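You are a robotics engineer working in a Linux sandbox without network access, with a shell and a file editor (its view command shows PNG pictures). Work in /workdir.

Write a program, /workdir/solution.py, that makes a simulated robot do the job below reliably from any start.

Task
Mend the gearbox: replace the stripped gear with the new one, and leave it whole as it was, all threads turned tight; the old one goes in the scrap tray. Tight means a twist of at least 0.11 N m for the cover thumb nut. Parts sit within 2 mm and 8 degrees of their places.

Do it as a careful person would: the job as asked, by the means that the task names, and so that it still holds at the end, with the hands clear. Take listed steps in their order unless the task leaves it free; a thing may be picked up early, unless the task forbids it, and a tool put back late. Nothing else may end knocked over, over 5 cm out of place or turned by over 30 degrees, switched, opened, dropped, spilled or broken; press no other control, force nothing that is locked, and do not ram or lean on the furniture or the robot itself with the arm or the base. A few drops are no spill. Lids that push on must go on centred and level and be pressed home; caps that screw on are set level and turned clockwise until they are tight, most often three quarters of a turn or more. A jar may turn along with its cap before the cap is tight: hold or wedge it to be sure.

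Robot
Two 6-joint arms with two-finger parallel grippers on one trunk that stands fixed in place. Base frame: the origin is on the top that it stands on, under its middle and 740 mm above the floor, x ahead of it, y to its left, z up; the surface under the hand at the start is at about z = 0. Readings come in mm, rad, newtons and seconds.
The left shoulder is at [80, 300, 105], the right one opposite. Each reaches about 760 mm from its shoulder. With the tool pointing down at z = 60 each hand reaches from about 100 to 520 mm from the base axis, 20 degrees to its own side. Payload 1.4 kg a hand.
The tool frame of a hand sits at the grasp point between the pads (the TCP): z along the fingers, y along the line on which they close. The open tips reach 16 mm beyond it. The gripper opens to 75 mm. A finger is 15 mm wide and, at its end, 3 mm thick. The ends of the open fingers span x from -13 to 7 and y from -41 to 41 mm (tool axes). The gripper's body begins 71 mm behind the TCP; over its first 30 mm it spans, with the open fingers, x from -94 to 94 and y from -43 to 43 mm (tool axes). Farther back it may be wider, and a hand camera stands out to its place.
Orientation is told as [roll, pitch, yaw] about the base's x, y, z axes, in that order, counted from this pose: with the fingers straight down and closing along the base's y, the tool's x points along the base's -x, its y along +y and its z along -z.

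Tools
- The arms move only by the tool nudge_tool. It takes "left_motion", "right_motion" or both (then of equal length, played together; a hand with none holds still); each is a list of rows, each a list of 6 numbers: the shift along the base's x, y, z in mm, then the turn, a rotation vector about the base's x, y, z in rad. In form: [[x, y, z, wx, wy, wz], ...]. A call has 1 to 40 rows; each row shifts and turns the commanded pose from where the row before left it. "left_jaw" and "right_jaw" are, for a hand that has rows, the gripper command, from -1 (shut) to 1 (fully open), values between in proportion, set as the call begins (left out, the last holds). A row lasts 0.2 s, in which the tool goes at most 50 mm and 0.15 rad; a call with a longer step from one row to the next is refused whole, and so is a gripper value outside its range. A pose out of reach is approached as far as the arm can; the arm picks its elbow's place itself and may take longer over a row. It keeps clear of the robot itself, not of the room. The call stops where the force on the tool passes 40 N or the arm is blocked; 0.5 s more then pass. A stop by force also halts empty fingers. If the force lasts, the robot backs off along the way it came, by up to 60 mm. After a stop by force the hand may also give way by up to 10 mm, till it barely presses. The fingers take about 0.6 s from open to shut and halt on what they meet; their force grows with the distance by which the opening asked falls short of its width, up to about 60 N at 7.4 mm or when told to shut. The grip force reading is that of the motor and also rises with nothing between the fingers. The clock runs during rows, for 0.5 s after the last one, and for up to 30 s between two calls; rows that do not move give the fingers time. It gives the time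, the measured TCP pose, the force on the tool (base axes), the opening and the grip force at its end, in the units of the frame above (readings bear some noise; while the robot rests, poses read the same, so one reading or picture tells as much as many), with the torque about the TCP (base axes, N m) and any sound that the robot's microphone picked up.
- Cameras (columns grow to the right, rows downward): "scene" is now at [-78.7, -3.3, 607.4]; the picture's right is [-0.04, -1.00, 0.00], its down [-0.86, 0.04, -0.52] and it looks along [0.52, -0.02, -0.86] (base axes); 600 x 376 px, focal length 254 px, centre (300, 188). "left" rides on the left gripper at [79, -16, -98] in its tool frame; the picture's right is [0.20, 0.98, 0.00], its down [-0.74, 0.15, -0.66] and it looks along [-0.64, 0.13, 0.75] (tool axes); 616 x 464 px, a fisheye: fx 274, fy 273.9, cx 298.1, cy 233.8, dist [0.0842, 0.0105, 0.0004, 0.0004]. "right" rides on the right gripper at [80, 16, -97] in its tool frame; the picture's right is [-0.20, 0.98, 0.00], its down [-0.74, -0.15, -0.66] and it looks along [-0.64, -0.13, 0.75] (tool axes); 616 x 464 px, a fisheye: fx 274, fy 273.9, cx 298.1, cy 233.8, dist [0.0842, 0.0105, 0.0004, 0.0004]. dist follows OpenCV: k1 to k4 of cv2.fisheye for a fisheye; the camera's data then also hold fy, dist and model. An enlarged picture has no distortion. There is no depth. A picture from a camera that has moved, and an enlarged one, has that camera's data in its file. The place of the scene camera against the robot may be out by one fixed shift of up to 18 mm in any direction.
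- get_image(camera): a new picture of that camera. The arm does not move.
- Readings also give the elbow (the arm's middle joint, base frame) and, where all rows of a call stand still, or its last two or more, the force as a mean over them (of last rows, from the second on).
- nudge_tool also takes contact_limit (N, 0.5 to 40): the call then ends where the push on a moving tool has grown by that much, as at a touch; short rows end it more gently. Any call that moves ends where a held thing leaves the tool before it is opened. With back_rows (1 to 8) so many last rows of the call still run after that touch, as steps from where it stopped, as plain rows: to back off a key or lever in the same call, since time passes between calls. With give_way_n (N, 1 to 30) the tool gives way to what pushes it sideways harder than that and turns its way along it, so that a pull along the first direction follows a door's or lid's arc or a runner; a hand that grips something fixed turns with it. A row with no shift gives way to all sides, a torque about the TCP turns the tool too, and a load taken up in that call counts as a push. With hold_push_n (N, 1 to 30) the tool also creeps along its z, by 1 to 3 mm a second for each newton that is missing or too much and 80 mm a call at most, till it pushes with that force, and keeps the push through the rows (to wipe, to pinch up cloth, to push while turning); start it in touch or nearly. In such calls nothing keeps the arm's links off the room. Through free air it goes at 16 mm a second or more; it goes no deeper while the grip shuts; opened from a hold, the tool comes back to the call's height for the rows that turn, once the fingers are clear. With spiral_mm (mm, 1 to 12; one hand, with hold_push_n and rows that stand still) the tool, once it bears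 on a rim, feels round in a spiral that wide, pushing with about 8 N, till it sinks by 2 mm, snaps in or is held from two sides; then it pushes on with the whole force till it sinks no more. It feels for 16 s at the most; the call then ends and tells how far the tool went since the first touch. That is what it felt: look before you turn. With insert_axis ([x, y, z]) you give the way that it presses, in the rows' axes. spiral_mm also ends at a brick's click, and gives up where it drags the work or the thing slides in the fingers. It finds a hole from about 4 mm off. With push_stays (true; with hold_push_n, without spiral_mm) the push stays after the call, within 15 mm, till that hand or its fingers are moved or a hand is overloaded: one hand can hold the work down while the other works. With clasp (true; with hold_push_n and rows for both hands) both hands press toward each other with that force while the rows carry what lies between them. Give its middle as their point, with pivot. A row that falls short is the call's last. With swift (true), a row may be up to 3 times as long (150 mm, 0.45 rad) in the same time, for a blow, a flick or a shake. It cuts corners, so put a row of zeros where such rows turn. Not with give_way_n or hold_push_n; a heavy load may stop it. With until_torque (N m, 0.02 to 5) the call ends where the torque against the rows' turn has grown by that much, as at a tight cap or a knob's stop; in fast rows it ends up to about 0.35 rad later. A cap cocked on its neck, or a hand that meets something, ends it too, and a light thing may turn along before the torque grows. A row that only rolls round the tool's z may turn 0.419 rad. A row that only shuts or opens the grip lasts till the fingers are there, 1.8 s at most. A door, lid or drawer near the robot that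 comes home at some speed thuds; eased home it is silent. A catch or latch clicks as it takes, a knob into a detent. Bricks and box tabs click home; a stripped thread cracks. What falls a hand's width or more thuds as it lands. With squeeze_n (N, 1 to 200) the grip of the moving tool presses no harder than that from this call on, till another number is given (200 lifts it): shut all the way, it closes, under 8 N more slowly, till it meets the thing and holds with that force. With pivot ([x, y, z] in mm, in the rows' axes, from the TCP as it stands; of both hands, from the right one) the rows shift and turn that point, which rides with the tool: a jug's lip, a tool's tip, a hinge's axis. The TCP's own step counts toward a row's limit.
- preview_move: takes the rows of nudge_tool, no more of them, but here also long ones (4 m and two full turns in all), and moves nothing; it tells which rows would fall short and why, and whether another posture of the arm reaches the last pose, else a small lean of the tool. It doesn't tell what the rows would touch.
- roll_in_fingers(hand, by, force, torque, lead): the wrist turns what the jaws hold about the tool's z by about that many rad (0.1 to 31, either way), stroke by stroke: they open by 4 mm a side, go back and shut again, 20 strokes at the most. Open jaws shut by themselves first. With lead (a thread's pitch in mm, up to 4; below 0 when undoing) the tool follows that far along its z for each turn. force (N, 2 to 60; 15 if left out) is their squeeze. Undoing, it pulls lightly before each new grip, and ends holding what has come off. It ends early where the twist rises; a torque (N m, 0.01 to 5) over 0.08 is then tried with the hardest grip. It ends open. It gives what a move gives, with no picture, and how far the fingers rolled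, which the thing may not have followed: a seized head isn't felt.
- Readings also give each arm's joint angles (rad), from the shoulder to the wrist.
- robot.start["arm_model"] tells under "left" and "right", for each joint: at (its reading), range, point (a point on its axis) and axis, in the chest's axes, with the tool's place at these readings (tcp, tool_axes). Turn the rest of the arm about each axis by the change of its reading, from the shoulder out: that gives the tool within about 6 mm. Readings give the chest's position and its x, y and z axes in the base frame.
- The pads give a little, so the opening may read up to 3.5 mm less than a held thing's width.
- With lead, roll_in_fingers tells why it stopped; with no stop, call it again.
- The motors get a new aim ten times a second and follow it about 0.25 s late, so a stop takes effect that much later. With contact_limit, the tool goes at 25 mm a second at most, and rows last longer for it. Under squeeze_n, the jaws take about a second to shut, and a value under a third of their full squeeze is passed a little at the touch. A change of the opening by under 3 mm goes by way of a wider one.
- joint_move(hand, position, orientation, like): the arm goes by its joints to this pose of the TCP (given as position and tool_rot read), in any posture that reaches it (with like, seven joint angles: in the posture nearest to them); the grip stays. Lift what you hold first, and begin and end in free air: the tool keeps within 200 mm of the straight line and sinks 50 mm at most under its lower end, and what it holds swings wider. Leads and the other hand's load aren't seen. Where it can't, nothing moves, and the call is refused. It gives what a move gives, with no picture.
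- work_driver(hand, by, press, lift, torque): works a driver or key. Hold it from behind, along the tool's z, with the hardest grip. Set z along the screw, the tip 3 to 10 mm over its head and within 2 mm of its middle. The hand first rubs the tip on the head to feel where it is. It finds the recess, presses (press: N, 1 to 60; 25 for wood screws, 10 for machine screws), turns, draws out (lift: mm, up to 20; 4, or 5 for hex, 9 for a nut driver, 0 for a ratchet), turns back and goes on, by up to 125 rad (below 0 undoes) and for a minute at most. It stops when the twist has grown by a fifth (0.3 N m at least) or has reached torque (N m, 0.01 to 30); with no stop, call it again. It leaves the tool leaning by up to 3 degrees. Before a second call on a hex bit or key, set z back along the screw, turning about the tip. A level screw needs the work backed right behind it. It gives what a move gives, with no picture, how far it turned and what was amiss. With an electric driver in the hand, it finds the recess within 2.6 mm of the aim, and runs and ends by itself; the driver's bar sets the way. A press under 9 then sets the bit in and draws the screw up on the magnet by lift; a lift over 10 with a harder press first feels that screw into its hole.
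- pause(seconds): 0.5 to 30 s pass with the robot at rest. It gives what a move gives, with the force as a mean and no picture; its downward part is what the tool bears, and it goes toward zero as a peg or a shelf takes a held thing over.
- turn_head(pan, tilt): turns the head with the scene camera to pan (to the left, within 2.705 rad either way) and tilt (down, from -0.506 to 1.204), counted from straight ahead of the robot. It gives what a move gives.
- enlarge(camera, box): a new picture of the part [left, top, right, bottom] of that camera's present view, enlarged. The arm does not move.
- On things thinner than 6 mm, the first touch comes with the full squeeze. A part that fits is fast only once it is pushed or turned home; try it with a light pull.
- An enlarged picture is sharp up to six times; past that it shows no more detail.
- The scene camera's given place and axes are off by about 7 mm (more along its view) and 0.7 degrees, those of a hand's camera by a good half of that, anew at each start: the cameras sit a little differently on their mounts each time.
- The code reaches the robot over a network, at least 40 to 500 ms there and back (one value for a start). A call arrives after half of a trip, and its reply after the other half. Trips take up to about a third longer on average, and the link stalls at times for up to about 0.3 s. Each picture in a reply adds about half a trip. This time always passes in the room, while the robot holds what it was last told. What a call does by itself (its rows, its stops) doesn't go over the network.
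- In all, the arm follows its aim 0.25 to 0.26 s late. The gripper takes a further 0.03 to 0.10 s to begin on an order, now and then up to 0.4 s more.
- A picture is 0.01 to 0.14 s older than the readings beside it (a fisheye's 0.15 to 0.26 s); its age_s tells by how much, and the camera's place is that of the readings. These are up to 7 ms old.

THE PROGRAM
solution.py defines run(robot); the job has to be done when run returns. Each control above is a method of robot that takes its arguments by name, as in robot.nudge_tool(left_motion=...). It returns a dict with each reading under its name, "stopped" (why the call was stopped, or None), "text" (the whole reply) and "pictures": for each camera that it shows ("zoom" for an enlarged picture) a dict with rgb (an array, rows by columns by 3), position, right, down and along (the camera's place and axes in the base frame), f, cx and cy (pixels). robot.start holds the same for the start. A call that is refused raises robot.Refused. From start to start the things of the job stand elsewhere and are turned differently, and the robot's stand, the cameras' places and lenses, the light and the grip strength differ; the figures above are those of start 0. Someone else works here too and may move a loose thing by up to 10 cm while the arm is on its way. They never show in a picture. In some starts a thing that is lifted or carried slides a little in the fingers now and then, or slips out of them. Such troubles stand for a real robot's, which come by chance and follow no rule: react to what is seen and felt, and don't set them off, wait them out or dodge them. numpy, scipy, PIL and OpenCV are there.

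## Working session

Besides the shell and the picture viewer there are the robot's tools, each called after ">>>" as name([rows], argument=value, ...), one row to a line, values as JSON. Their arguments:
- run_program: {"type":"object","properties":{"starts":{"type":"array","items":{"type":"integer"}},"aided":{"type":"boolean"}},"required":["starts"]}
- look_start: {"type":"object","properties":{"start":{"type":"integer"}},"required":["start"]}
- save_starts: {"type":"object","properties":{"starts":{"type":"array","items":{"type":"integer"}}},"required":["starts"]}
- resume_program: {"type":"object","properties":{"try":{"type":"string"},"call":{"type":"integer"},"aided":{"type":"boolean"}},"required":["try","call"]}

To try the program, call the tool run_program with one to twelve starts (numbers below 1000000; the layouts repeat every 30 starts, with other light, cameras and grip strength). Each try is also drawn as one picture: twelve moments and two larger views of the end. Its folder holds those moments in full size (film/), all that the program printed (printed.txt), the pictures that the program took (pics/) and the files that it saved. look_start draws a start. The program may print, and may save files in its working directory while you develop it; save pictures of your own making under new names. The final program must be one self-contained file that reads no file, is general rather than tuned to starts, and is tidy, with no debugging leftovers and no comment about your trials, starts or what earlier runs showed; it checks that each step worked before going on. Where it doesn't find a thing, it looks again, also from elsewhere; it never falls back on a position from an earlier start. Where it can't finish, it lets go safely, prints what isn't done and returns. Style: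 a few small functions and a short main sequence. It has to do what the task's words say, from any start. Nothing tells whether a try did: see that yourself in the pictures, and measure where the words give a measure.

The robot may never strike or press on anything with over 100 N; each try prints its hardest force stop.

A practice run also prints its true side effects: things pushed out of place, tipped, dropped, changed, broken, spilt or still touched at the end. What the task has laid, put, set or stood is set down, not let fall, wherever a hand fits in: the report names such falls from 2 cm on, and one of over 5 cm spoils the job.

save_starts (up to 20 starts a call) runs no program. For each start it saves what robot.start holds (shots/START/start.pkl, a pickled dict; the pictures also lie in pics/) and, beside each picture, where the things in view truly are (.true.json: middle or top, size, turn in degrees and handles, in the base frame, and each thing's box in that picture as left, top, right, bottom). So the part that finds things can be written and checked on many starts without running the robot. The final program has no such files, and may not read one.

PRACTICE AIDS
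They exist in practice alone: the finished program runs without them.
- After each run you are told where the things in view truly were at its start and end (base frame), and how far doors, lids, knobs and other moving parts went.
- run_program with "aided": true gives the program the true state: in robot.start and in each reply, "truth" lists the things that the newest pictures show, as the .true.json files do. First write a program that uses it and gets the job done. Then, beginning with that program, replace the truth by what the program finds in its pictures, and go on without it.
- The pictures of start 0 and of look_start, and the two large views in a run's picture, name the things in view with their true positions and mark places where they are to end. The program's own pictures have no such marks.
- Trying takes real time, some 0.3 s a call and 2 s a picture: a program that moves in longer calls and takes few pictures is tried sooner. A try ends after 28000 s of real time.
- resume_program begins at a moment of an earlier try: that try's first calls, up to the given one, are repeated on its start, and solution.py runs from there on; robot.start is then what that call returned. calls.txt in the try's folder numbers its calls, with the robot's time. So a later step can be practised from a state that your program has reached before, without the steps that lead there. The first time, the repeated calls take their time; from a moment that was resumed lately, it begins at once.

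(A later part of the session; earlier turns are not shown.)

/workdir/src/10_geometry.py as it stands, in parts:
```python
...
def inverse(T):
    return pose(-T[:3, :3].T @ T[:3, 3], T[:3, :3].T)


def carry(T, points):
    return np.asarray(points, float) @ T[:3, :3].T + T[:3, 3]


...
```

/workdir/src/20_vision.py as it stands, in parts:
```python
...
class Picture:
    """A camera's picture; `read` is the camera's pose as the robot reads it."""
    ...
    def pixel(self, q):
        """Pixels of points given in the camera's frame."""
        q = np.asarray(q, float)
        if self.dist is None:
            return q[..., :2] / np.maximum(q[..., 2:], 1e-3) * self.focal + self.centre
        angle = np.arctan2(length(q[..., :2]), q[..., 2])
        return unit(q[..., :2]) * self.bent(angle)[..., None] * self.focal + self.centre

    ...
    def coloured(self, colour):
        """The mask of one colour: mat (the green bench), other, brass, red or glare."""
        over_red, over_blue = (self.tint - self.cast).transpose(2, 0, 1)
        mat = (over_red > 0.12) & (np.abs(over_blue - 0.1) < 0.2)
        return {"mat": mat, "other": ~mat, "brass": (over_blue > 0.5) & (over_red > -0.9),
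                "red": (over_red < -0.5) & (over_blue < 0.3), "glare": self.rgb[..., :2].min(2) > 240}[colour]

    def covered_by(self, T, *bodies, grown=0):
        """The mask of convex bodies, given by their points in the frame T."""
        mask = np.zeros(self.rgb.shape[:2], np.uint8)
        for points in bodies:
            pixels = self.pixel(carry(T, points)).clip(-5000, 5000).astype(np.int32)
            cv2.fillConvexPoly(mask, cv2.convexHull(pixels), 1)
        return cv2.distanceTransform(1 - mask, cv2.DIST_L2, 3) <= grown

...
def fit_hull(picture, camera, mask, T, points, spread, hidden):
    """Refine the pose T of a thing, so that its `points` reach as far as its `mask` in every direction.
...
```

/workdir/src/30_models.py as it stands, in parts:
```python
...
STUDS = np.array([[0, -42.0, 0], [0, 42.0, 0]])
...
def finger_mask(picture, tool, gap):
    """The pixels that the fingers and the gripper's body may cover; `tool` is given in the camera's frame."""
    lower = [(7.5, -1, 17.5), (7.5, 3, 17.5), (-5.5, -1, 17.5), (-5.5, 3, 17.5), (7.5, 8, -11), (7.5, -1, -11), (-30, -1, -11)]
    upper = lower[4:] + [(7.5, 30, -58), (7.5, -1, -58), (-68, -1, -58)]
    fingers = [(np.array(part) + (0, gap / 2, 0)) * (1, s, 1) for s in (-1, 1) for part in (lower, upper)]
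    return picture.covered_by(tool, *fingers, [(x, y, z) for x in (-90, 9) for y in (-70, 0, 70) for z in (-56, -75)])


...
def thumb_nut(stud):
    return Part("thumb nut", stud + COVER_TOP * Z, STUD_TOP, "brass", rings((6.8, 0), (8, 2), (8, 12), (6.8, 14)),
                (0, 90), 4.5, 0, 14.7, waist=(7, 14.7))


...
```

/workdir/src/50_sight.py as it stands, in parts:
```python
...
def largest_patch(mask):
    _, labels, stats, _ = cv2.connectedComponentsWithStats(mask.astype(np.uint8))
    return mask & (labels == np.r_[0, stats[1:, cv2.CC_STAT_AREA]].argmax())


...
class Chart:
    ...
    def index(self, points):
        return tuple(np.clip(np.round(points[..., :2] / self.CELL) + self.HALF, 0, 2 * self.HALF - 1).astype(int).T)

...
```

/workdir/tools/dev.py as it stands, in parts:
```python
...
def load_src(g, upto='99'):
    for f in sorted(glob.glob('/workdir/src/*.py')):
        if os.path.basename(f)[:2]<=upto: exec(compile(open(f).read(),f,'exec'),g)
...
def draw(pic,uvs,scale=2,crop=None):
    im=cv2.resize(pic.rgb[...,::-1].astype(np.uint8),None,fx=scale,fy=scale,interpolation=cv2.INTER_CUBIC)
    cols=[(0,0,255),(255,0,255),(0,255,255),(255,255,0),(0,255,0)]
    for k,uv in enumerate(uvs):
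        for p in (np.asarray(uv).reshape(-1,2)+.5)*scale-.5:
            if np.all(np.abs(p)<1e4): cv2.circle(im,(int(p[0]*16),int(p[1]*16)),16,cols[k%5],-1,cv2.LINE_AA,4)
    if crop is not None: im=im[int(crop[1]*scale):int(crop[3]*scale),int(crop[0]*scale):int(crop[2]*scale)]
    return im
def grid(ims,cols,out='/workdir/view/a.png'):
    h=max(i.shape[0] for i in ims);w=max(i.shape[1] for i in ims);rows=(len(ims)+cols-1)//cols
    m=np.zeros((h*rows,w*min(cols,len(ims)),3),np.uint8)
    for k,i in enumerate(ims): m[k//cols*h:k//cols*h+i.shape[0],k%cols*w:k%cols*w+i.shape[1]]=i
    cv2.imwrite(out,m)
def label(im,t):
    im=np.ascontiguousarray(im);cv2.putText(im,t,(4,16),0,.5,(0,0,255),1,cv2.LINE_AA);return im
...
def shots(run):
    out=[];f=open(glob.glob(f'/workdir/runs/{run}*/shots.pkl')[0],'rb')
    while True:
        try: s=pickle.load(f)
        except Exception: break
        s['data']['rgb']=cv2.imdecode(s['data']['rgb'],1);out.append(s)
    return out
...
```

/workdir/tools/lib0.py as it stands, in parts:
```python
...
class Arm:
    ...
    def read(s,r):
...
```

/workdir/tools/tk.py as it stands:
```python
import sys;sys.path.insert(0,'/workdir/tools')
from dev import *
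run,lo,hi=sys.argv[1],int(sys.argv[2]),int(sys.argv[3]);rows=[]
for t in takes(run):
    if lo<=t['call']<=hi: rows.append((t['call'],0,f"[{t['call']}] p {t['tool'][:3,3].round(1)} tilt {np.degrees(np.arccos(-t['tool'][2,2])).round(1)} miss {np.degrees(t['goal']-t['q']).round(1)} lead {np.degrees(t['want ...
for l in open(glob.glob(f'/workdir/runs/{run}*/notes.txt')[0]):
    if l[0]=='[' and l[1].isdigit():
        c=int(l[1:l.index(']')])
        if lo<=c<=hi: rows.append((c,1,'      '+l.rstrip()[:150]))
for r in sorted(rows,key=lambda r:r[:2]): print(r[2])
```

```bash
cd /workdir; cat > /tmp/l.py <<'E'
import glob,re,sys
import numpy as np
num=lambda s:[float(x) for x in re.findall(r'-?\d+\.?\d*',s)]
for d in sorted(glob.glob('runs/03[45]_start*')):
    part=None;out=[]
    L=open(d+'/notes.txt').read().split('\n')
    for i,l in enumerate(L):
        w=l.split()
        if len(w)<2: continue
        if w[1]=='hover': part=w[2];first=None
        if w[1]=='gauge':
            g=num(l[l.index('gauge'):]); 
            if first is None: first=g[2]-g[5]
        if w[1]=='landed':
            p=num(l[l.index('landed'):l.index('TRUE')]);t=l[l.index('TRUE'):]
            tz=[num(x) for x in re.findall(r'\[[^\]]*\]',t)]
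            tz=max(tz,key=lambda v:v[2]) if tz else None
            ok=''
            if part=='thumb':
                pl=num(L[i+1][L[i+1].index('pull'):]) if 'pull' in L[i+1] else [0,0,99]
                ok='OK' if pl[2]<4.5 else ''
            if not (d.endswith('46') and len(out)>6): out.append(f"  {part} touchz {first:.1f} gauge {g[:3]} landed {p[:3]} true {tz} {ok}")
    print(d);print('\n'.join(out))
E
python3 /tmp/l.py | cut -c1-150
```

```text
runs/034_start13
  thumb touchz 22.0 gauge [2.55, -0.01, 21.93] landed [-0.76, -0.09, -1.92] true [0.0, -42.0, 92.0] OK
  thumb touchz 20.5 gauge [1.02, 0.13, 20.4] landed [-0.69, -0.8, 0.65] true [-1.0, 42.0, 94.0] OK
runs/034_start14
  new touchz 24.1 gauge [0.53, 0.3, 24.36] landed [-0.56, 0.49, 1.75] true [0.0, 0.0, 77.0] 
  output touchz 23.8 gauge [1.52, 0.08, 23.77] landed [0.37, -1.11, -0.4] true [0.0, -21.0, 88.0] 
  thumb touchz 21.9 gauge [0.91, 0.03, 21.85] landed [-0.17, 0.57, -1.16] true [0.0, -42.0, 92.0] OK
  thumb touchz 20.1 gauge [1.28, 0.23, 20.01] landed [-0.64, 0.05, -1.15] true [0.0, 42.0, 92.0] OK
runs/034_start15
  new touchz 24.1 gauge [3.27, 0.23, 24.63] landed [1.68, 7.26, -1.05] true [2.0, 6.0, 73.0] 
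  new touchz 24.1 gauge [3.27, 0.23, 24.63] landed [-0.45, 4.4, -1.22] true [0.0, 4.0, 73.0] 
  new touchz 21.7 gauge [-0.76, -0.13, 21.77] landed [-2.02, -0.94, 0.31] true [-2.0, -2.0, 77.0] 
  output touchz 24.2 gauge [1.07, -0.3, 24.25] landed [3.26, 2.51, -0.0] true [3.0, -18.0, 88.0] 
  output touchz 24.2 gauge [1.07, -0.3, 24.25] landed [1.38, 0.68, -0.12] true [1.0, -19.0, 88.0] 
  output touchz 24.2 gauge [1.07, -0.3, 24.25] landed [-0.96, 0.43, -0.09] true [-1.0, -20.0, 88.0] 
  output touchz 24.2 gauge [1.07, -0.3, 24.16] landed [-1.32, -0.22, -0.1] true [-1.0, -20.0, 88.0] 
  output touchz 24.2 gauge [1.07, -0.3, 24.16] landed [-1.26, -0.5, -0.1] true [-1.0, -20.0, 88.0] 
  cover touchz 35.9 gauge [1.4, 0.26, 36.33] landed [-2.4, -1.98, 0.75] true [-2.0, -2.0, 75.0] 
  thumb touchz 21.6 gauge [0.06, -0.41, 21.51] landed [1.33, 0.79, -0.45] true [3.0, -43.0, 94.0] OK
  thumb touchz 23.2 gauge [0.74, 0.0, 23.16] landed [-0.4, -0.38, -1.27] true [0.0, 42.0, 92.0] OK
runs/034_start17
  cover touchz 33.2 gauge [2.15, 0.04, 34.03] landed [-0.29, -2.11, 0.61] true [0.0, -2.0, 75.0] 
  thumb touchz 23.7 gauge [0.32, -0.17, 23.63] landed [-1.08, -1.37, 0.37] true [0.0, -44.0, 94.0] OK
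  thumb touchz 22.8 gauge [2.02, 0.0, 22.81] landed [0.29, 0.29, 1.2] true [1.0, 42.0, 94.0] OK
runs/034_start18
  new touchz 22.0 gauge [0.12, -0.08, 21.99] landed [0.9, 0.7, 0.14] true [1.0, 0.0, 77.0] 
  output touchz 25.3 gauge [3.14, -0.13, 25.29] landed [-0.41, 0.3, 0.72] true [0.0, -19.0, 87.0] 
  thumb touchz 24.4 gauge [1.72, -0.3, 24.29] landed [-0.06, -0.76, -0.56] true [1.0, -44.0, 94.0] OK
  thumb touchz 24.8 gauge [1.25, -0.35, 25.1] landed [-0.52, 0.43, -0.96] true [0.0, 42.0, 92.0] OK
runs/034_start19
  new touchz 24.2 gauge [2.19, 0.01, 24.26] landed [-1.3, -0.47, 0.39] true [-1.0, -1.0, 77.0] 
  thumb touchz 23.1 gauge [1.89, -0.31, 23.08] landed [0.64, 0.22, -0.73] true [2.0, -43.0, 94.0] OK
  thumb touchz 23.3 gauge [2.11, -0.16, 23.23] landed [0.81, -0.9, 0.77] true [2.0, 41.0, 94.0] OK
runs/034_start2
  thumb touchz 23.0 gauge [2.21, 0.06, 22.85] landed [-0.1, -0.05, -1.3] true [0.0, -42.0, 92.0] OK
  thumb touchz 18.4 gauge [1.72, 0.28, 18.38] landed [-0.46, 0.27, -1.45] true [0.0, 42.0, 92.0] OK
runs/034_start20
  new touchz 21.3 gauge [1.66, -0.07, 21.21] landed [0.82, 0.93, 0.77] true [1.0, 0.0, 77.0] 
  output touchz 26.2 gauge [0.41, -0.22, 26.18] landed [1.66, 1.21, 0.35] true [2.0, -18.0, 88.0] 
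  thumb touchz 19.4 gauge [0.35, 0.25, 19.17] landed [-0.63, -0.35, -1.86] true [0.0, -42.0, 92.0] OK
  thumb touchz 20.0 gauge [2.13, 1.01, 19.89] landed [0.3, 0.39, 1.79] true [0.0, 44.0, 94.0] 
  thumb touchz 20.0 gauge [2.13, 1.01, 19.89] landed [2.68, 4.56, -0.88] true [1.0, 49.0, 91.0] 
  thumb touchz 20.0 gauge [2.13, 1.01, 19.89] landed [2.47, 2.4, 1.34] true [4.0, 42.0, 93.0] OK
runs/034_start22
  cover touchz 31.9 gauge [2.33, -0.25, 31.73] landed [-1.6, -0.87, 0.5] true [-1.0, -1.0, 75.0] 
  thumb touchz 22.8 gauge [3.31, 0.0, 22.82] landed [-0.9, 0.03, -2.26] true [0.0, -42.0, 92.0] OK
  thumb touchz 21.8 gauge [0.59, -0.22, 22.09] landed [-0.09, 0.31, -1.37] true [0.0, 42.0, 92.0] OK
runs/034_start23
  thumb touchz 24.0 gauge [1.7, -0.3, 23.89] landed [-0.79, -1.06, -0.02] true [0.0, -44.0, 94.0] OK
  thumb touchz 21.5 gauge [1.26, -0.13, 21.56] landed [-1.08, -0.88, 1.18] true [-1.0, 41.0, 94.0] OK
runs/034_start5
  new touchz 22.8 gauge [1.84, 0.16, 23.21] landed [-0.15, 0.13, 2.77] true [0.0, 0.0, 77.0] 
  new touchz 22.8 gauge [1.84, 0.16, 23.21] landed [-0.14, -0.07, 2.69] true [0.0, 0.0, 77.0] 
  new touchz 22.8 gauge [1.84, 0.16, 23.21] landed [-0.07, -0.11, 2.73] true [0.0, 0.0, 77.0] 
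  new touchz 22.8 gauge [0.61, -0.09, 25.74] landed [0.12, -1.24, 0.24] true [0.0, -2.0, 77.0] 
  thumb touchz 19.9 gauge [2.69, 0.48, 20.08] landed [-0.17, -1.22, -2.32] true [0.0, -42.0, 92.0] OK
  thumb touchz 20.4 gauge [0.76, -0.31, 20.29] landed [0.95, -0.36, 0.26] true [2.0, 41.0, 94.0] OK
runs/034_start8
  new touchz 21.3 gauge [0.65, 0.12, 21.19] landed [-1.96, -1.89, -0.06] true [-2.0, -3.0, 77.0] 
  thumb touchz 23.4 gauge [3.31, 0.0, 23.37] landed [0.0, -0.05, -1.4] true [0.0, -42.0, 92.0] OK
  thumb touchz 20.3 gauge [2.46, 0.19, 20.28] landed [0.28, -0.28, -1.12] true [0.0, 42.0, 92.0] OK
runs/035_start33
  new touchz 22.8 gauge [5.51, 0.11, 21.58] landed [0.55, 0.39, 0.99] true [1.0, 0.0, 77.0] 
  new touchz 22.8 gauge [5.51, 0.11, 21.58] landed [0.66, 0.57, 0.96] true [1.0, 0.0, 77.0] 
  output touchz 27.6 gauge [4.9, 0.01, 27.57] landed [-0.87, -0.98, -0.39] true [-1.0, -21.0, 88.0] 
  thumb touchz 22.7 gauge [-0.47, -0.18, 22.1] landed [0.04, 0.77, -1.36] true [0.0, -42.0, 92.0] OK
  thumb touchz 22.5 gauge [1.91, -0.37, 23.75] landed [-0.11, -0.48, -0.73] true [1.0, 40.0, 94.0] 
  thumb touchz 22.5 gauge [1.7, -0.39, 23.93] landed [-0.17, 0.47, -0.88] true [1.0, 40.0, 94.0] OK
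runs/035_start36
  thumb touchz 21.4 gauge [0.56, -0.47, 22.27] landed [-0.11, -0.72, -0.63] true [1.0, -44.0, 94.0] 
  thumb touchz 21.4 gauge [0.52, -0.47, 22.27] landed [-0.6, -0.45, -0.6] true [1.0, -44.0, 94.0] OK
  thumb touchz 19.9 gauge [-0.69, -0.63, 21.44] landed [-0.88, 0.32, -1.05] true [1.0, 40.0, 94.0] OK
runs/035_start37

runs/035_start39
  thumb touchz 22.4 gauge [2.73, 0.48, 20.71] landed [-0.32, -0.46, 0.3] true [0.0, -42.0, 92.0] OK
  thumb touchz 20.6 gauge [2.42, 0.79, 18.59] landed [-0.35, -0.54, 0.38] true [0.0, 42.0, 92.0] OK
runs/035_start41
  thumb touchz 21.3 gauge [1.57, -0.17, 20.42] landed [-0.77, 0.14, -1.82] true [0.0, -42.0, 92.0] OK
  thumb touchz 22.1 gauge [0.48, -0.49, 23.15] landed [0.6, 0.19, -0.31] true [2.0, 41.0, 94.0] OK
runs/035_start42
  thumb touchz 20.8 gauge [2.2, 0.4, 18.21] landed [-0.21, -1.14, 1.06] true [0.0, -42.0, 92.0] OK
  thumb touchz 23.7 gauge [3.27, -0.27, 24.55] landed [0.33, -0.29, 0.62] true [1.0, 41.0, 94.0] OK
runs/035_start46
  new touchz 21.9 gauge [1.04, -0.02, 22.6] landed [-1.67, -1.77, 0.46] true [-1.0, -3.0, 77.0] 
  thumb touchz 21.5 gauge [1.19, -0.44, 22.51] landed [0.86, -1.72, -0.45] true [1.0, -45.0, 94.0] 
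  thumb touchz 21.5 gauge [0.38, -0.43, 22.59] landed [-0.77, 1.2, -2.11] true [0.0, -42.0, 92.0] OK
  thumb touchz 22.3 gauge [0.6, -0.72, 24.15] landed [-0.27, -0.65, -1.01] true [2.0, 39.0, 94.0] 
  thumb touchz 22.3 gauge [0.65, -0.69, 24.08] landed [0.01, -0.51, -0.96] true [2.0, 40.0, 94.0] 
  thumb touchz 22.3 gauge [0.67, -0.66, 24.04] landed [0.01, 0.31, -0.97] true [2.0, 40.0, 94.0] 
  thumb touchz 22.3 gauge [0.79, -0.67, 23.85] landed [0.52, -0.38, -0.72] true [2.0, 40.0, 94.0] 
runs/035_start51
  thumb touchz 23.5 gauge [3.47, -0.24, 24.22] landed [-1.29, -0.59, 0.52] true [-1.0, -44.0, 94.0] OK
  thumb touchz 24.2 gauge [2.04, -0.19, 24.04] landed [-0.65, -0.43, 0.48] true [0.0, 41.0, 94.0] OK
runs/035_start54
  new touchz 23.4 gauge [3.01, 0.09, 23.14] landed [-0.97, -0.46, 0.16] true [-1.0, -1.0, 77.0] 
  output touchz 24.0 gauge [2.14, -0.01, 24.01] landed [-1.06, -0.91, -0.46] true [-1.0, -21.0, 88.0] 
  output touchz 24.0 gauge [2.14, -0.01, 24.01] landed [-0.6, -0.6, -0.57] true [0.0, -21.0, 88.0] 
  thumb touchz 21.9 gauge [0.72, -0.23, 22.26] landed [-0.08, -0.74, -0.39] true [1.0, -44.0, 94.0] 
  thumb touchz 21.9 gauge [0.38, -0.35, 22.66] landed [0.34, -0.03, -0.88] true [2.0, -44.0, 94.0] OK
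  thumb touchz 21.9 gauge [0.5, -0.5, 23.48] landed [0.08, -0.55, -0.92] true [2.0, 40.0, 94.0] OK
runs/035_start55
  cover touchz 34.5 gauge [2.85, 0.21, 34.71] landed [-2.9, -2.69, 0.62] true [-2.0, -3.0, 75.0] 
  cover touchz 34.5 gauge [2.85, 0.21, 34.71] landed [1.6, 0.86, 0.14] true [2.0, 1.0, 74.0] 
  thumb touchz 24.7 gauge [2.32, -0.04, 23.8] landed [-0.5, -1.32, 0.74] true [0.0, -44.0, 94.0] OK
  thumb touchz 21.7 gauge [2.21, -0.3, 21.97] landed [0.99, 0.5, -0.21] true [2.0, 41.0, 94.0] OK
runs/035_start57
  new touchz 25.6 gauge [5.73, -0.08, 22.76] landed [-0.76, 0.43, 1.53] true [0.0, 0.0, 77.0] 
  new touchz 25.6 gauge [5.73, -0.08, 22.76] landed [-0.15, 0.95, 1.51] true [0.0, 1.0, 77.0] 
  output touchz 26.8 gauge [0.32, -0.43, 26.83] landed [-1.09, -0.5, -1.35] true [-1.0, -22.0, 88.0] 
  output touchz 26.8 gauge [0.32, -0.43, 26.83] landed [-0.0, -0.23, -1.51] true [0.0, -21.0, 88.0] 
  thumb touchz 22.2 gauge [-0.64, -0.57, 21.78] landed [0.17, -0.42, 0.59] true [1.0, -44.0, 94.0] 
  thumb touchz 22.2 gauge [-0.97, -0.67, 22.19] landed [1.13, 1.34, 0.15] true [2.0, -42.0, 94.0] 
  thumb touchz 22.2 gauge [-1.1, -0.62, 22.32] landed [-1.02, 0.04, -0.03] true [0.0, -44.0, 94.0] OK
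  thumb touchz 20.3 gauge [1.18, -0.71, 21.39] landed [1.2, -0.5, -0.74] true [3.0, 39.0, 94.0] OK
runs/035_start59
  output touchz 24.8 gauge [1.58, -0.22, 24.83] landed [1.36, 0.59, -0.38] true [1.0, -20.0, 88.0] 
  output touchz 24.8 gauge [1.58, -0.22, 24.83] landed [1.72, 0.62, -0.43] true [2.0, -20.0, 88.0] 
  thumb touchz 20.1 gauge [1.59, -0.32, 18.39] landed [-0.09, 0.09, -0.0] true [0.0, -42.0, 92.0] OK
  thumb touchz 22.8 gauge [1.85, -0.02, 21.6] landed [-0.05, -0.01, -0.83] true [0.0, 42.0, 92.0] OK
```

```bash
cd /workdir; cat /tmp/g.py; cat tools/dev.py
```

```text
import sys;sys.path.insert(0,'/workdir/tools')
from dev import *
import re
def note(*a):pass
load_src(globals())
def largest(mask):
    n,lab,st,_=cv2.connectedComponentsWithStats(mask.astype(np.uint8));return lab==1+st[1:,4].argmax() if n>1 else mask
out=[]
for d in sorted(glob.glob('runs/03[34]_start*')):
    calls=[int(l.split()[0][1:-1]) for l in open(d+'/notes.txt') if ' gauge ' in l]
    S={s['call']:s for s in shots(d[5:]+'/../'+d[5:])};last=None
    for c in calls:
        s=S[c]
        if s['load'][0] not in('thumb nut','new gear'): continue
        first=last is None or c-last>5;last=c
        if not first: continue
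        part=thumb_nut(STUDS[0]) if s['load'][0]=='thumb nut' else middle_gear('new gear','brass',False)
        p=Picture(s['data']);Picture.cast=s['cast'];held=s['load'][1];cam=s['camera']
        hidden=finger_mask(p,inverse(cam),s['gap']);near=p.covered_by(inverse(cam)@held,part.hull,grown=p.focal[0]/30)
        mask=largest(binary_opening(p.coloured('brass')&near&~hidden,np.ones((3,3))))
        nm='cover thumb nut' if s['load'][0]=='thumb nut' else 'new gear'
        T=[(np.array(t['centre'])-s['G'],t['tilt']) for t in s['truth'] if t['name']==nm];r=[]
        for sp in[(3,1,0.3,0.005,0.02,0.001),(3,1,4,0.005,0.02,0.001),(3,1,4,0.005,0.25,0.001)]:
            h,mis=fit_hull(p,cam,mask,held,part.hull,sp,hidden);at=carry(s['tool']@h,7*Z);t=min(T,key=lambda x:length(x[0]-at))
            r.append(np.r_[mis,(h-held)[2,3],at[2]-t[0][2],np.degrees(tilt_of(s['tool']@h)),t[1]])
        out.append((d[5:],c,s['load'][0],np.array(r)))
pickle.dump(out,open('/tmp/g.pkl','wb'))
for nm in('thumb nut','new gear'):
    A=np.array([o[3] for o in out if o[2]==nm]);print(nm,len(A));print('mean',A.mean(0));print('sd',A.std(0));print('max misfit',np.sort(A[:,0,0])[-6:])
    for o in out:
        if o[2]==nm and (o[3][0,0]>0.33 or abs(o[3][0,2])>2 or o[3][0,4]>3): print(o[0],o[1],*o[3])
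import glob, json, pickle, os, sys
import numpy as np, cv2
np.set_printoptions(precision=2,suppress=True,linewidth=220)
def load_src(g, upto='99'):
    for f in sorted(glob.glob('/workdir/src/*.py')):
        if os.path.basename(f)[:2]<=upto: exec(compile(open(f).read(),f,'exec'),g)
def loadpic(png):
    d=json.load(open(png[:-4]+'.json'));d['rgb']=cv2.imread(png)[...,::-1].copy();return d
def draw(pic,uvs,scale=2,crop=None):
    im=cv2.resize(pic.rgb[...,::-1].astype(np.uint8),None,fx=scale,fy=scale,interpolation=cv2.INTER_CUBIC)
    cols=[(0,0,255),(255,0,255),(0,255,255),(255,255,0),(0,255,0)]
    for k,uv in enumerate(uvs):
        for p in (np.asarray(uv).reshape(-1,2)+.5)*scale-.5:
            if np.all(np.abs(p)<1e4): cv2.circle(im,(int(p[0]*16),int(p[1]*16)),16,cols[k%5],-1,cv2.LINE_AA,4)
    if crop is not None: im=im[int(crop[1]*scale):int(crop[3]*scale),int(crop[0]*scale):int(crop[2]*scale)]
    return im
def grid(ims,cols,out='/workdir/view/a.png'):
    h=max(i.shape[0] for i in ims);w=max(i.shape[1] for i in ims);rows=(len(ims)+cols-1)//cols
    m=np.zeros((h*rows,w*min(cols,len(ims)),3),np.uint8)
    for k,i in enumerate(ims): m[k//cols*h:k//cols*h+i.shape[0],k%cols*w:k%cols*w+i.shape[1]]=i
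    cv2.imwrite(out,m)
def label(im,t):
    im=np.ascontiguousarray(im);cv2.putText(im,t,(4,16),0,.5,(0,0,255),1,cv2.LINE_AA);return im
def plot(series,w=280,h=220,title='',lines=False):
    im=np.full((h,w,3),255,np.uint8)
    xs=np.concatenate([np.ravel(s[0]) for s in series]);ys=np.concatenate([np.ravel(s[1]) for s in series])
    x0,x1,y0,y1=xs.min(),xs.max()+1e-9,ys.min(),ys.max()+1e-9
    f=lambda x,y:(int(10+(x-x0)/(x1-x0)*(w-20)),int(h-20-(y-y0)/(y1-y0)*(h-45)))
    if y0<0<y1: cv2.line(im,f(x0,0),f(x1,0),(200,200,200))
    if x0<0<x1: cv2.line(im,f(0,y0),f(0,y1),(200,200,200))
    for s,c in zip(series,[(0,0,220),(220,0,0),(0,150,0),(0,0,0),(200,0,200),(0,180,220)]):
        P=[f(x,y) for x,y in zip(*s)]
        for p in P: cv2.circle(im,p,2,c,-1)
        if lines:
            for p,q in zip(P,P[1:]): cv2.line(im,p,q,c)
    cv2.putText(im,f'{title} y[{y0:.2f},{y1:.2f}]',(3,14),0,.42,(0,0,0));cv2.putText(im,f'x[{x0:.2f},{x1:.2f}]',(3,h-4),0,.42,(0,0,0))
    return im
def shots(run):
    out=[];f=open(glob.glob(f'/workdir/runs/{run}*/shots.pkl')[0],'rb')
    while True:
        try: s=pickle.load(f)
        except Exception: break
        s['data']['rgb']=cv2.imdecode(s['data']['rgb'],1);out.append(s)
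    return out
def takes(run):
    out=[];f=open(glob.glob(f'/workdir/runs/{run}*/takes.pkl')[0],'rb')
    while True:
        try: out.append(pickle.load(f))
        except Exception: break
    return out
```

```bash
cd /workdir; cat > /tmp/g2.py <<'E'
import sys;sys.path.insert(0,'/workdir/tools')
from dev import *
def note(*a):pass
load_src(globals())
ims=[]
for run,c in[('035_start46',457),('035_start46',683),('035_start57',None),('035_start42',None),('035_start36',None),('035_start39',None)]:
    d='runs/'+run
    calls=[int(l.split()[0][1:-1]) for l in open(d+'/notes.txt') if ' gauge ' in l]
    S={s['call']:s for s in shots(run)}
    c=c or [k for k in calls if S[k]['load'][0]=='thumb nut'][0]
    s=S[c];part=thumb_nut(STUDS[0]);p=Picture(s['data']);Picture.cast=s['cast'];held=s['load'][1];cam=s['camera']
    hidden=finger_mask(p,inverse(cam),s['gap']);near=p.covered_by(inverse(cam)@held,part.hull,grown=p.focal[0]/30)
    mask=largest_patch(binary_opening(p.coloured('brass')&near&~hidden,np.ones((3,3))))
    h,mis=fit_hull(p,cam,mask,held,part.hull,(3,1,0.3,0.005,0.02,0.001),hidden)
    cont=np.vstack(cv2.findContours(mask.astype(np.uint8),cv2.RETR_EXTERNAL,cv2.CHAIN_APPROX_NONE)[0])[:,0]
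    uv=p.pixel(carry(inverse(cam)@h,part.hull));m=uv.mean(0);r=0.11*p.focal[0]
    print(run,c,p.size,p.focal,held[:3,3],h[:3,3],mis,cam[:3,3])
    im=draw(p,[cont[::3],uv],2,np.r_[np.maximum(m-r,0),m+r]);ims.append(label(cv2.resize(im,(480,480)),f'{run} {c}'))
grid(ims,3)
E
python3 /tmp/g2.py
```

```text
035_start46 457 [616 616] [1544. 1544.] [ 2.46  0.   22.28] [ 1.72 -0.36 22.42] 0.15140696655090696 [ 80.51  20.01 -95.24]
035_start46 683 [616 616] [1575.7 1575.7] [ 0.42 -0.73 23.22] [ 1.4  -0.26 23.15] 0.3329787472125678 [ 80.51  20.01 -95.24]
035_start57 432 [616 616] [1510.2 1510.2] [-0.44  0.   22.24] [-0.96 -0.58 22.24] 0.0637735030983923 [ 82.05  14.54 -87.5 ]
035_start42 361 [616 616] [1549.2 1549.2] [ 1.81  0.   20.83] [ 0.49  0.08 20.71] 0.281033880944735 [  76.35   16.79 -100.87]
035_start36 330 [616 616] [1490.6 1490.6] [ 1.57  0.   21.45] [ 1.08 -0.33 21.51] 0.08257228787173007 [ 80.61  14.54 -90.66]
035_start39 310 [616 616] [1556.2 1556.2] [ 1.72  0.   22.41] [ 1.37 -0.27 22.39] 0.051454050932680025 [ 79.18  18.79 -97.85]
```

View /workdir/view/a.png

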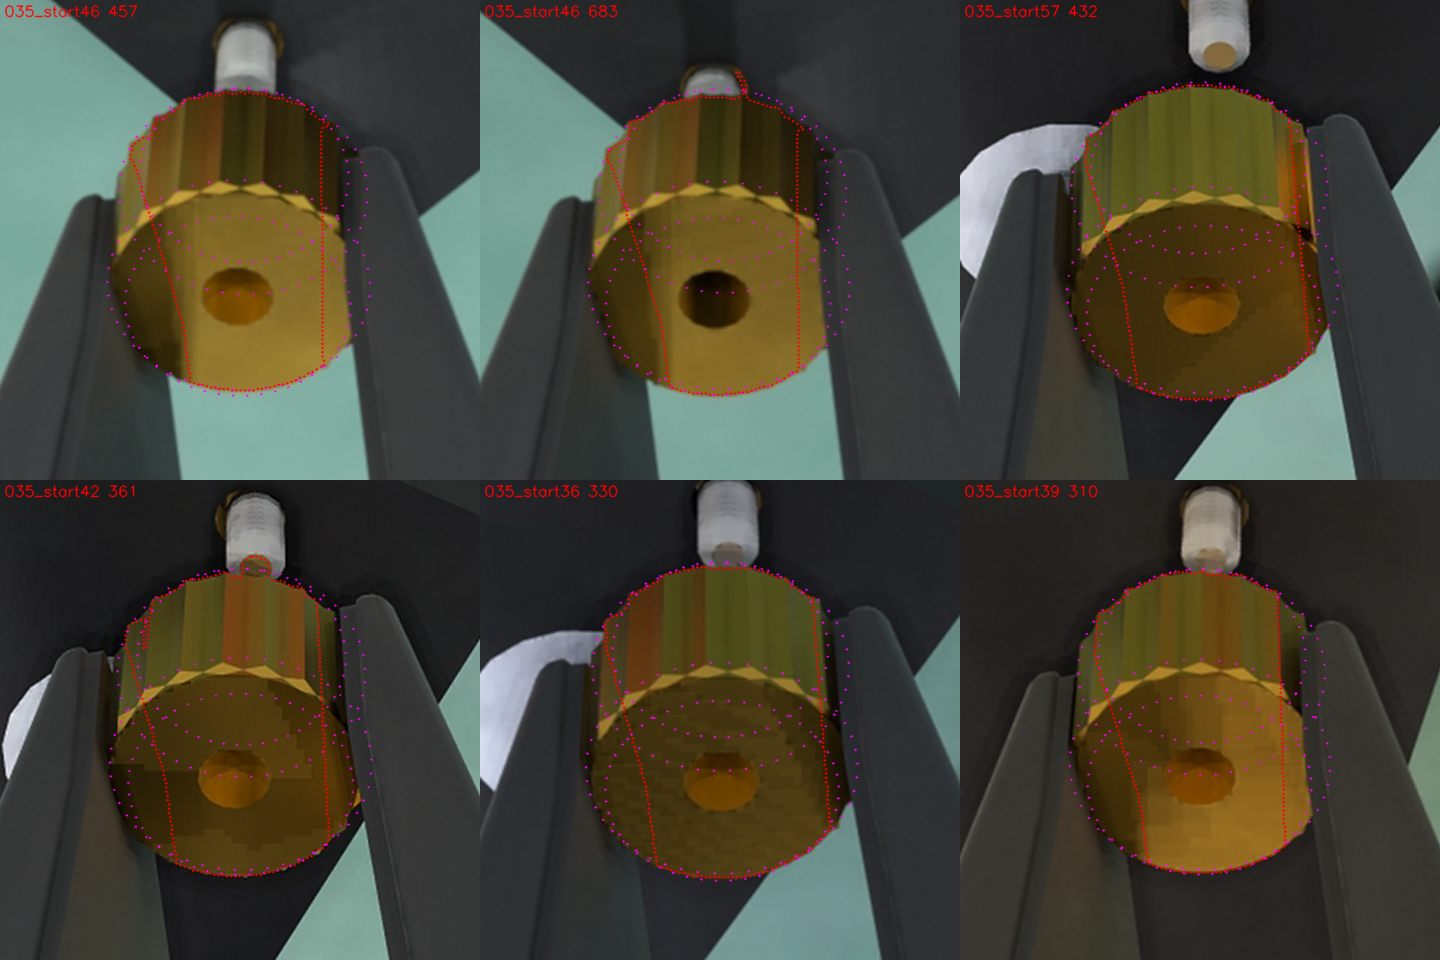

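```bash
cd /workdir; python3 tools/tk.py 035_start57 200 250 | cut -c1-170; grep -h "hover" runs/03[45]_start*/notes.txt | awk '{print}' | grep -v "new gear" | awk -F'] ' '{print $0}' | grep " inf\| 0\.[7-9][0-9]* TRUE\| [1-9]\.[0-9]* TRUE" | cut -c1-170
```

```text
      [201] identify new gear [-89.39 357.09  17.16] 118.0 1.06 [1.36 1.53 1.72] TRUE [ 90 229   7]t0
      [202] identify new gear [ 93.79 231.6   -0.99] 2.0 0.17 [1.08 1.19 1.2 ] TRUE [ 90 229   7]t0
      [203] identify new gear [226.63 184.29   0.  ] 0.0 inf [inf inf inf] TRUE [ 90 229   7]t0
[204] p [ 87.   97.9 129.5] tilt 20.3 miss [-0.   0.8 -0.9  0.3  0.3 -0.3] lead [-0.2 -0.7  0.6 -0.5 -0.3 -0.3] F [5. 4. 3.]
      [206] identify new gear [ 92.13 231.61   0.65] 1.0 0.13 [0.89 1.02 1.06] TRUE [ 90 229   7]t0
      [206] grip 2.8 [45. 24.] [ 0.43 34.07]
[207] p [ 88.1 226.3  59.2] tilt 24.0 miss [ 0.1  0.9 -0.6 -0.3  0.1 -0. ] lead [ 0.2 -0.7  0.6 -0.5  0.3  0.4] F [-0. -1. -0.]
[208] p [ 92.1 232.1  62.4] tilt 25.5 miss [0.  0.4 0.8 0.4 0.  0. ] lead [ 0.3  0.6 -0.5 -0.5  0.3  0.4] F [ -8. -10.  -3.]
[209] p [ 85.1 224.9  48.4] tilt 22.3 miss [-0.1 -0.4 -0.3 -1.  -0.1 -0.1] lead [0.3 0.7 0.4 0.4 0.3 0.4] F [6. 7. 3.]
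      [209] TROUBLE fit the arm did not get where it was sent TRUE [ 90 229   7]t0
[210] p [ 82.3 221.3  32.8] tilt 20.7 miss [ 0.  -0.1 -3.1  1.6  0.1  0.1] lead [ 0.3  0.7  0.4 -0.1  0.3  0.4] F [6. 7. 1.]
[211] p [ 82.2 217.1 130.6] tilt 27.2 miss [  0.3   5.4 -10.    4.8   0.1   0.4] lead [-0.3 -0.7 -0.4  0.1 -0.3 -0.4] F [-2. -1. -2.]
      [211] grip 2.8 [45. 24.] [ 0.43 34.07]
[212] p [ 86.9 228.4  54.8] tilt 24.3 miss [-0.2  1.5 -2.8  1.6 -0.1  0. ] lead [ 0.2 -0.2  0.8 -0.5  0.2  0.3] F [5. 7. 3.]
      [213] hover new gear [ 91.98 232.05   2.04] by [-0.15  0.44  1.39  0.34 -0.29 -0.24] 0.17 TRUE [ 90 229   7]t0
[214] p [ 87.1 228.3  45.5] tilt 23.9 miss [-0.2  0.8 -1.5  0.7 -0.2 -0.1] lead [ 0.1  0.4  0.5 -0.3  0.2  0.3] F [ 9. 11.  2.]
[215] p [ 88.9 227.4  44.5] tilt 24.1 miss [ 0.1  0.7 -1.   0.4 -0.1 -0.1] lead [-0.1  0.9 -0.4 -0.2 -0.1 -0.2] F [-5. -8. -3.]
[216] p [ 90.  232.3  49. ] tilt 25.0 miss [-0.1  0.2  0.8  0.  -0.  -0.1] lead [ 0.1  1.1 -1.   0.2 -0.2 -0.3] F [ -8. -10.  -2.]
[217] p [ 87.3 228.8  25.9] tilt 23.4 miss [-0.1 -0.5  0.8 -0.9  0.  -0.1] lead [ 0.1 -0.6  0.6 -0.3 -0.1 -0.1] F [3. 4. 2.]
[218] p [ 87.9 229.9  24.2] tilt 24.1 miss [-0.1  0.2 -0.3  0.2 -0.  -0. ] lead [ 0.1 -0.7  0.7 -0.4 -0.1 -0.1] F [-6. -5. -2.]
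[219] p [ 88.4 229.4  25.3] tilt 24.1 miss [-0.1  0.2  0.4 -0.5  0.  -0.1] lead [ 0.1 -0.7  0.7 -0.4 -0.1 -0.1] F [4. 4. 1.]
[220] p [ 87.9 229.9  24.5] tilt 24.2 miss [-0.1  0.3  0.4 -0.5  0.  -0. ] lead [ 0.1 -0.7  0.7 -0.4 -0.1 -0.1] F [7. 8. 2.]
[221] p [ 88.  229.7  24.1] tilt 24.2 miss [-0.1  0.4  0.7 -0.9  0.1 -0.1] lead [ 0.1 -0.7  0.7 -0.4 -0.1 -0. ] F [3. 5. 3.]
[222] p [ 88.1 229.7  24.2] tilt 24.3 miss [-0.1  0.5  1.  -1.2  0.1 -0.2] lead [ 0.1 -0.7  0.7 -0.4 -0.1 -0. ] F [6. 8. 4.]
      [222] touch True 0.26 [6.3 8.4 3.8]
[223] p [ 90.  231.7  37.4] tilt 25.3 miss [-0.1  0.7  1.1 -0.5 -0.  -0.1] lead [ 0.1 -0.7 -0.7  0.4 -0.1 -0.1] F [ -7. -10.  -4.]
[224] p [ 90.4 232.4  38.9] tilt 25.4 miss [-0.   0.6  1.6 -0.8  0.1 -0. ] lead [ 0.1 -1.  -1.   0.6 -0.1 -0.1] F [-1. -1. -1.]
      [224] closed 0.4 10.4
[225] p [ 90.4 232.4  38.9] tilt 25.5 miss [-0.   0.8  1.2 -0.5  0.1 -0. ] lead [ 0.1 -1.  -1.   0.6 -0.1 -0.1] F [-2. -2. -1.]
      [225] TROUBLE fit the fingers missed the new gear TRUE [ 90 229   7]t0
[226] p [ 88.4 231.2  37.4] tilt 25.0 miss [-0.1  0.  -0.3 -0.3 -0.  -0.1] lead [ 0.1 -0.2  0.2  0.3 -0.2  0.1] F [-4. -6. -2.]
[227] p [ 87.3 230.8 127.7] tilt 29.6 miss [-0.1  4.2 -8.4  4.4 -0.  -0. ] lead [-0.1  0.6 -0.5  0.3 -0.2 -0.3] F [-6. -9. -4.]
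[228] p [ -1.1   1.1 128.7] tilt 0.9 miss [ 0.1 -0.5  0.8 -0.7  0.7 -0.2] lead [-0.1 -0.8  0.8 -0.4 -0.2 -0.2] F [4. 6. 3.]
      [229] look 0.73 [-1.24  1.72 -0.55 -0.09  0.06  0.32]
      [230] SITS? new gear TRUE [ 90 229   7]t0
      [230] sits [0. 0. 0.] inf
[231] p [ 92.7 102.4 131.5] tilt 19.9 miss [-0.3  0.7 -0.4  0.6 -0.9 -0.1] lead [-0.1 -0.9  0.8 -0.4 -0.2 -0.3] F [1. 2. 0.]
      [233] identify new gear [ 89.66 233.44  -0.54] 1.0 0.14 [0.86 1.01 1.09] TRUE [ 90 229   7]t0
      [233] grip 2.8 [45. 24.] [ 0.43 32.87]
[234] p [ 87.1 224.2  58.9] tilt 24.1 miss [ 0.6  2.3 -3.   0.9  0.5  0.4] lead [ 0.1 -0.9  0.8 -0.4  0.2  0.3] F [-5. -8. -2.]
[235] p [ 85.4 229.4  55.7] tilt 24.4 miss [-0.   1.6 -2.6  1.3 -0.  -0.2] lead [ 0.2  0.9 -0.9  0.3  0.3  0.3] F [-11. -14.  -5.]
      [236] hover new gear [ 88.83 233.64  -0.11] by [-0.83  0.2   0.43  0.44  0.08  0.53] 0.13 TRUE [ 90 229   7]t0
[237] p [ 84.1 228.6  32.4] tilt 23.0 miss [-0.1 -0.1 -2.1  1.3 -0.1 -0.1] lead [ 0.2  1.   0.8 -0.7  0.2  0.3] F [ -8. -11.  -4.]
[238] p [ 86.8 230.4  48.5] tilt 24.4 miss [ 0.1  0.1  1.5 -1.2 -0.1 -0.1] lead [-0.1 -0.7 -0.2  0.3 -0.2 -0.3] F [6. 7. 1.]
[239] p [ 86.5 231.7  41.6] tilt 24.3 miss [ 0.  -0.   0.2  0.1  0.1  0. ] lead [ 0.1  0.6  0.3 -0.3 -0.3 -0.4] F [-0. -0.  0.]
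[240] p [ 84.  230.5  23.9] tilt 23.4 miss [-0.1 -0.4  0.7 -0.9  0.1  0. ] lead [ 0.1 -0.8  0.2 -0.2 -0.2 -0.2] F [7. 8. 2.]
[241] p [ 84.4 230.9  23.5] tilt 24.0 miss [-0.1  0.3 -0.2 -0.1  0.1 -0.1] lead [ 0.1 -0.9  0.3 -0.2 -0.2 -0.1] F [1. 2. 0.]
[242] p [ 84.4 231.   23.5] tilt 24.1 miss [-0.1  0.4  0.  -0.3  0.1 -0.1] lead [ 0.1 -0.9  0.3 -0.2 -0.2 -0.1] F [8. 9. 2.]
[243] p [ 84.6 231.5  23.1] tilt 24.3 miss [-0.1  0.5  0.2 -0.4  0.1 -0.1] lead [ 0.1 -0.9  0.3 -0.2 -0.2 -0.1] F [-1. -0. -0.]
[244] p [ 85.  232.   23.3] tilt 24.5 miss [-0.1  0.6  0.4 -0.5  0.1 -0. ] lead [ 0.1 -0.9  0.3 -0.2 -0.2 -0.1] F [5. 7. 1.]
[245] p [ 84.7 232.5  22. ] tilt 24.7 miss [-0.3  0.8  0.3 -0.4 -0.2 -0.1] lead [ 0.1  0.9  0.3 -0.2 -0.2 -0.1] F [6. 6. 6.]
      [245] touch True 0.17 [6.4 6.4 5.6]
[246] p [ 84.6 231.5  22.5] tilt 24.6 miss [-0.2  0.9 -2.   1.6 -0.2 -0.1] lead [ 0.1  0.9 -0.3  0.2 -0.2 -0.1] F [-3. -3. -0.]
[247] p [ 84.9 232.1  23.8] tilt 24.3 miss [-0.2  0.2 -0.2  0.3 -0.  -0. ] lead [ 0.1  0.6  0.3 -0.4 -0.1 -0.1] F [-4. -6. -1.]
      [247] closed 10.4 10.4
[248] p [ 84.4 233.5  50.6] tilt 24.2 miss [-0.1 -0.6  1.5 -1.  -0.1 -0.1] lead [ 0.1  1.  -0.6  0.5 -0.1 -0.4] F [-6. -8. -2.]
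[249] p [-81.5  76.7  32.2] tilt 23.8 miss [-0.3 -0.2  0.6 -0.9 -0.2 -0.6] lead [ 0.1  1.   0.5 -0.4  0.2  0.4] F [ 1. -1.  3.]
[250] p [-80.5  76.2  26.9] tilt 23.8 miss [-0.1 -0.6  0.   0.1 -0.2 -0.4] lead [ 0.1  1.   0.6 -0.5  0.2 -0.4] F [1. 4. 2.]
[284] hover cover [ -15.04 -151.42   -0.08] by [0. 0. 0. 0. 0. 0.] inf TRUE [ -90 -198   17]t0
[349] hover thumb nut [-80.68 -15.2    0.05] by [0. 0. 0. 0. 0. 0.] inf TRUE [-80  29   7]t0 [-58 -66   7]t0
[296] hover cover [-104.35  -95.81   -1.03] by [0. 0. 0. 0. 0. 0.] inf TRUE [-172  -30   17]t0
```

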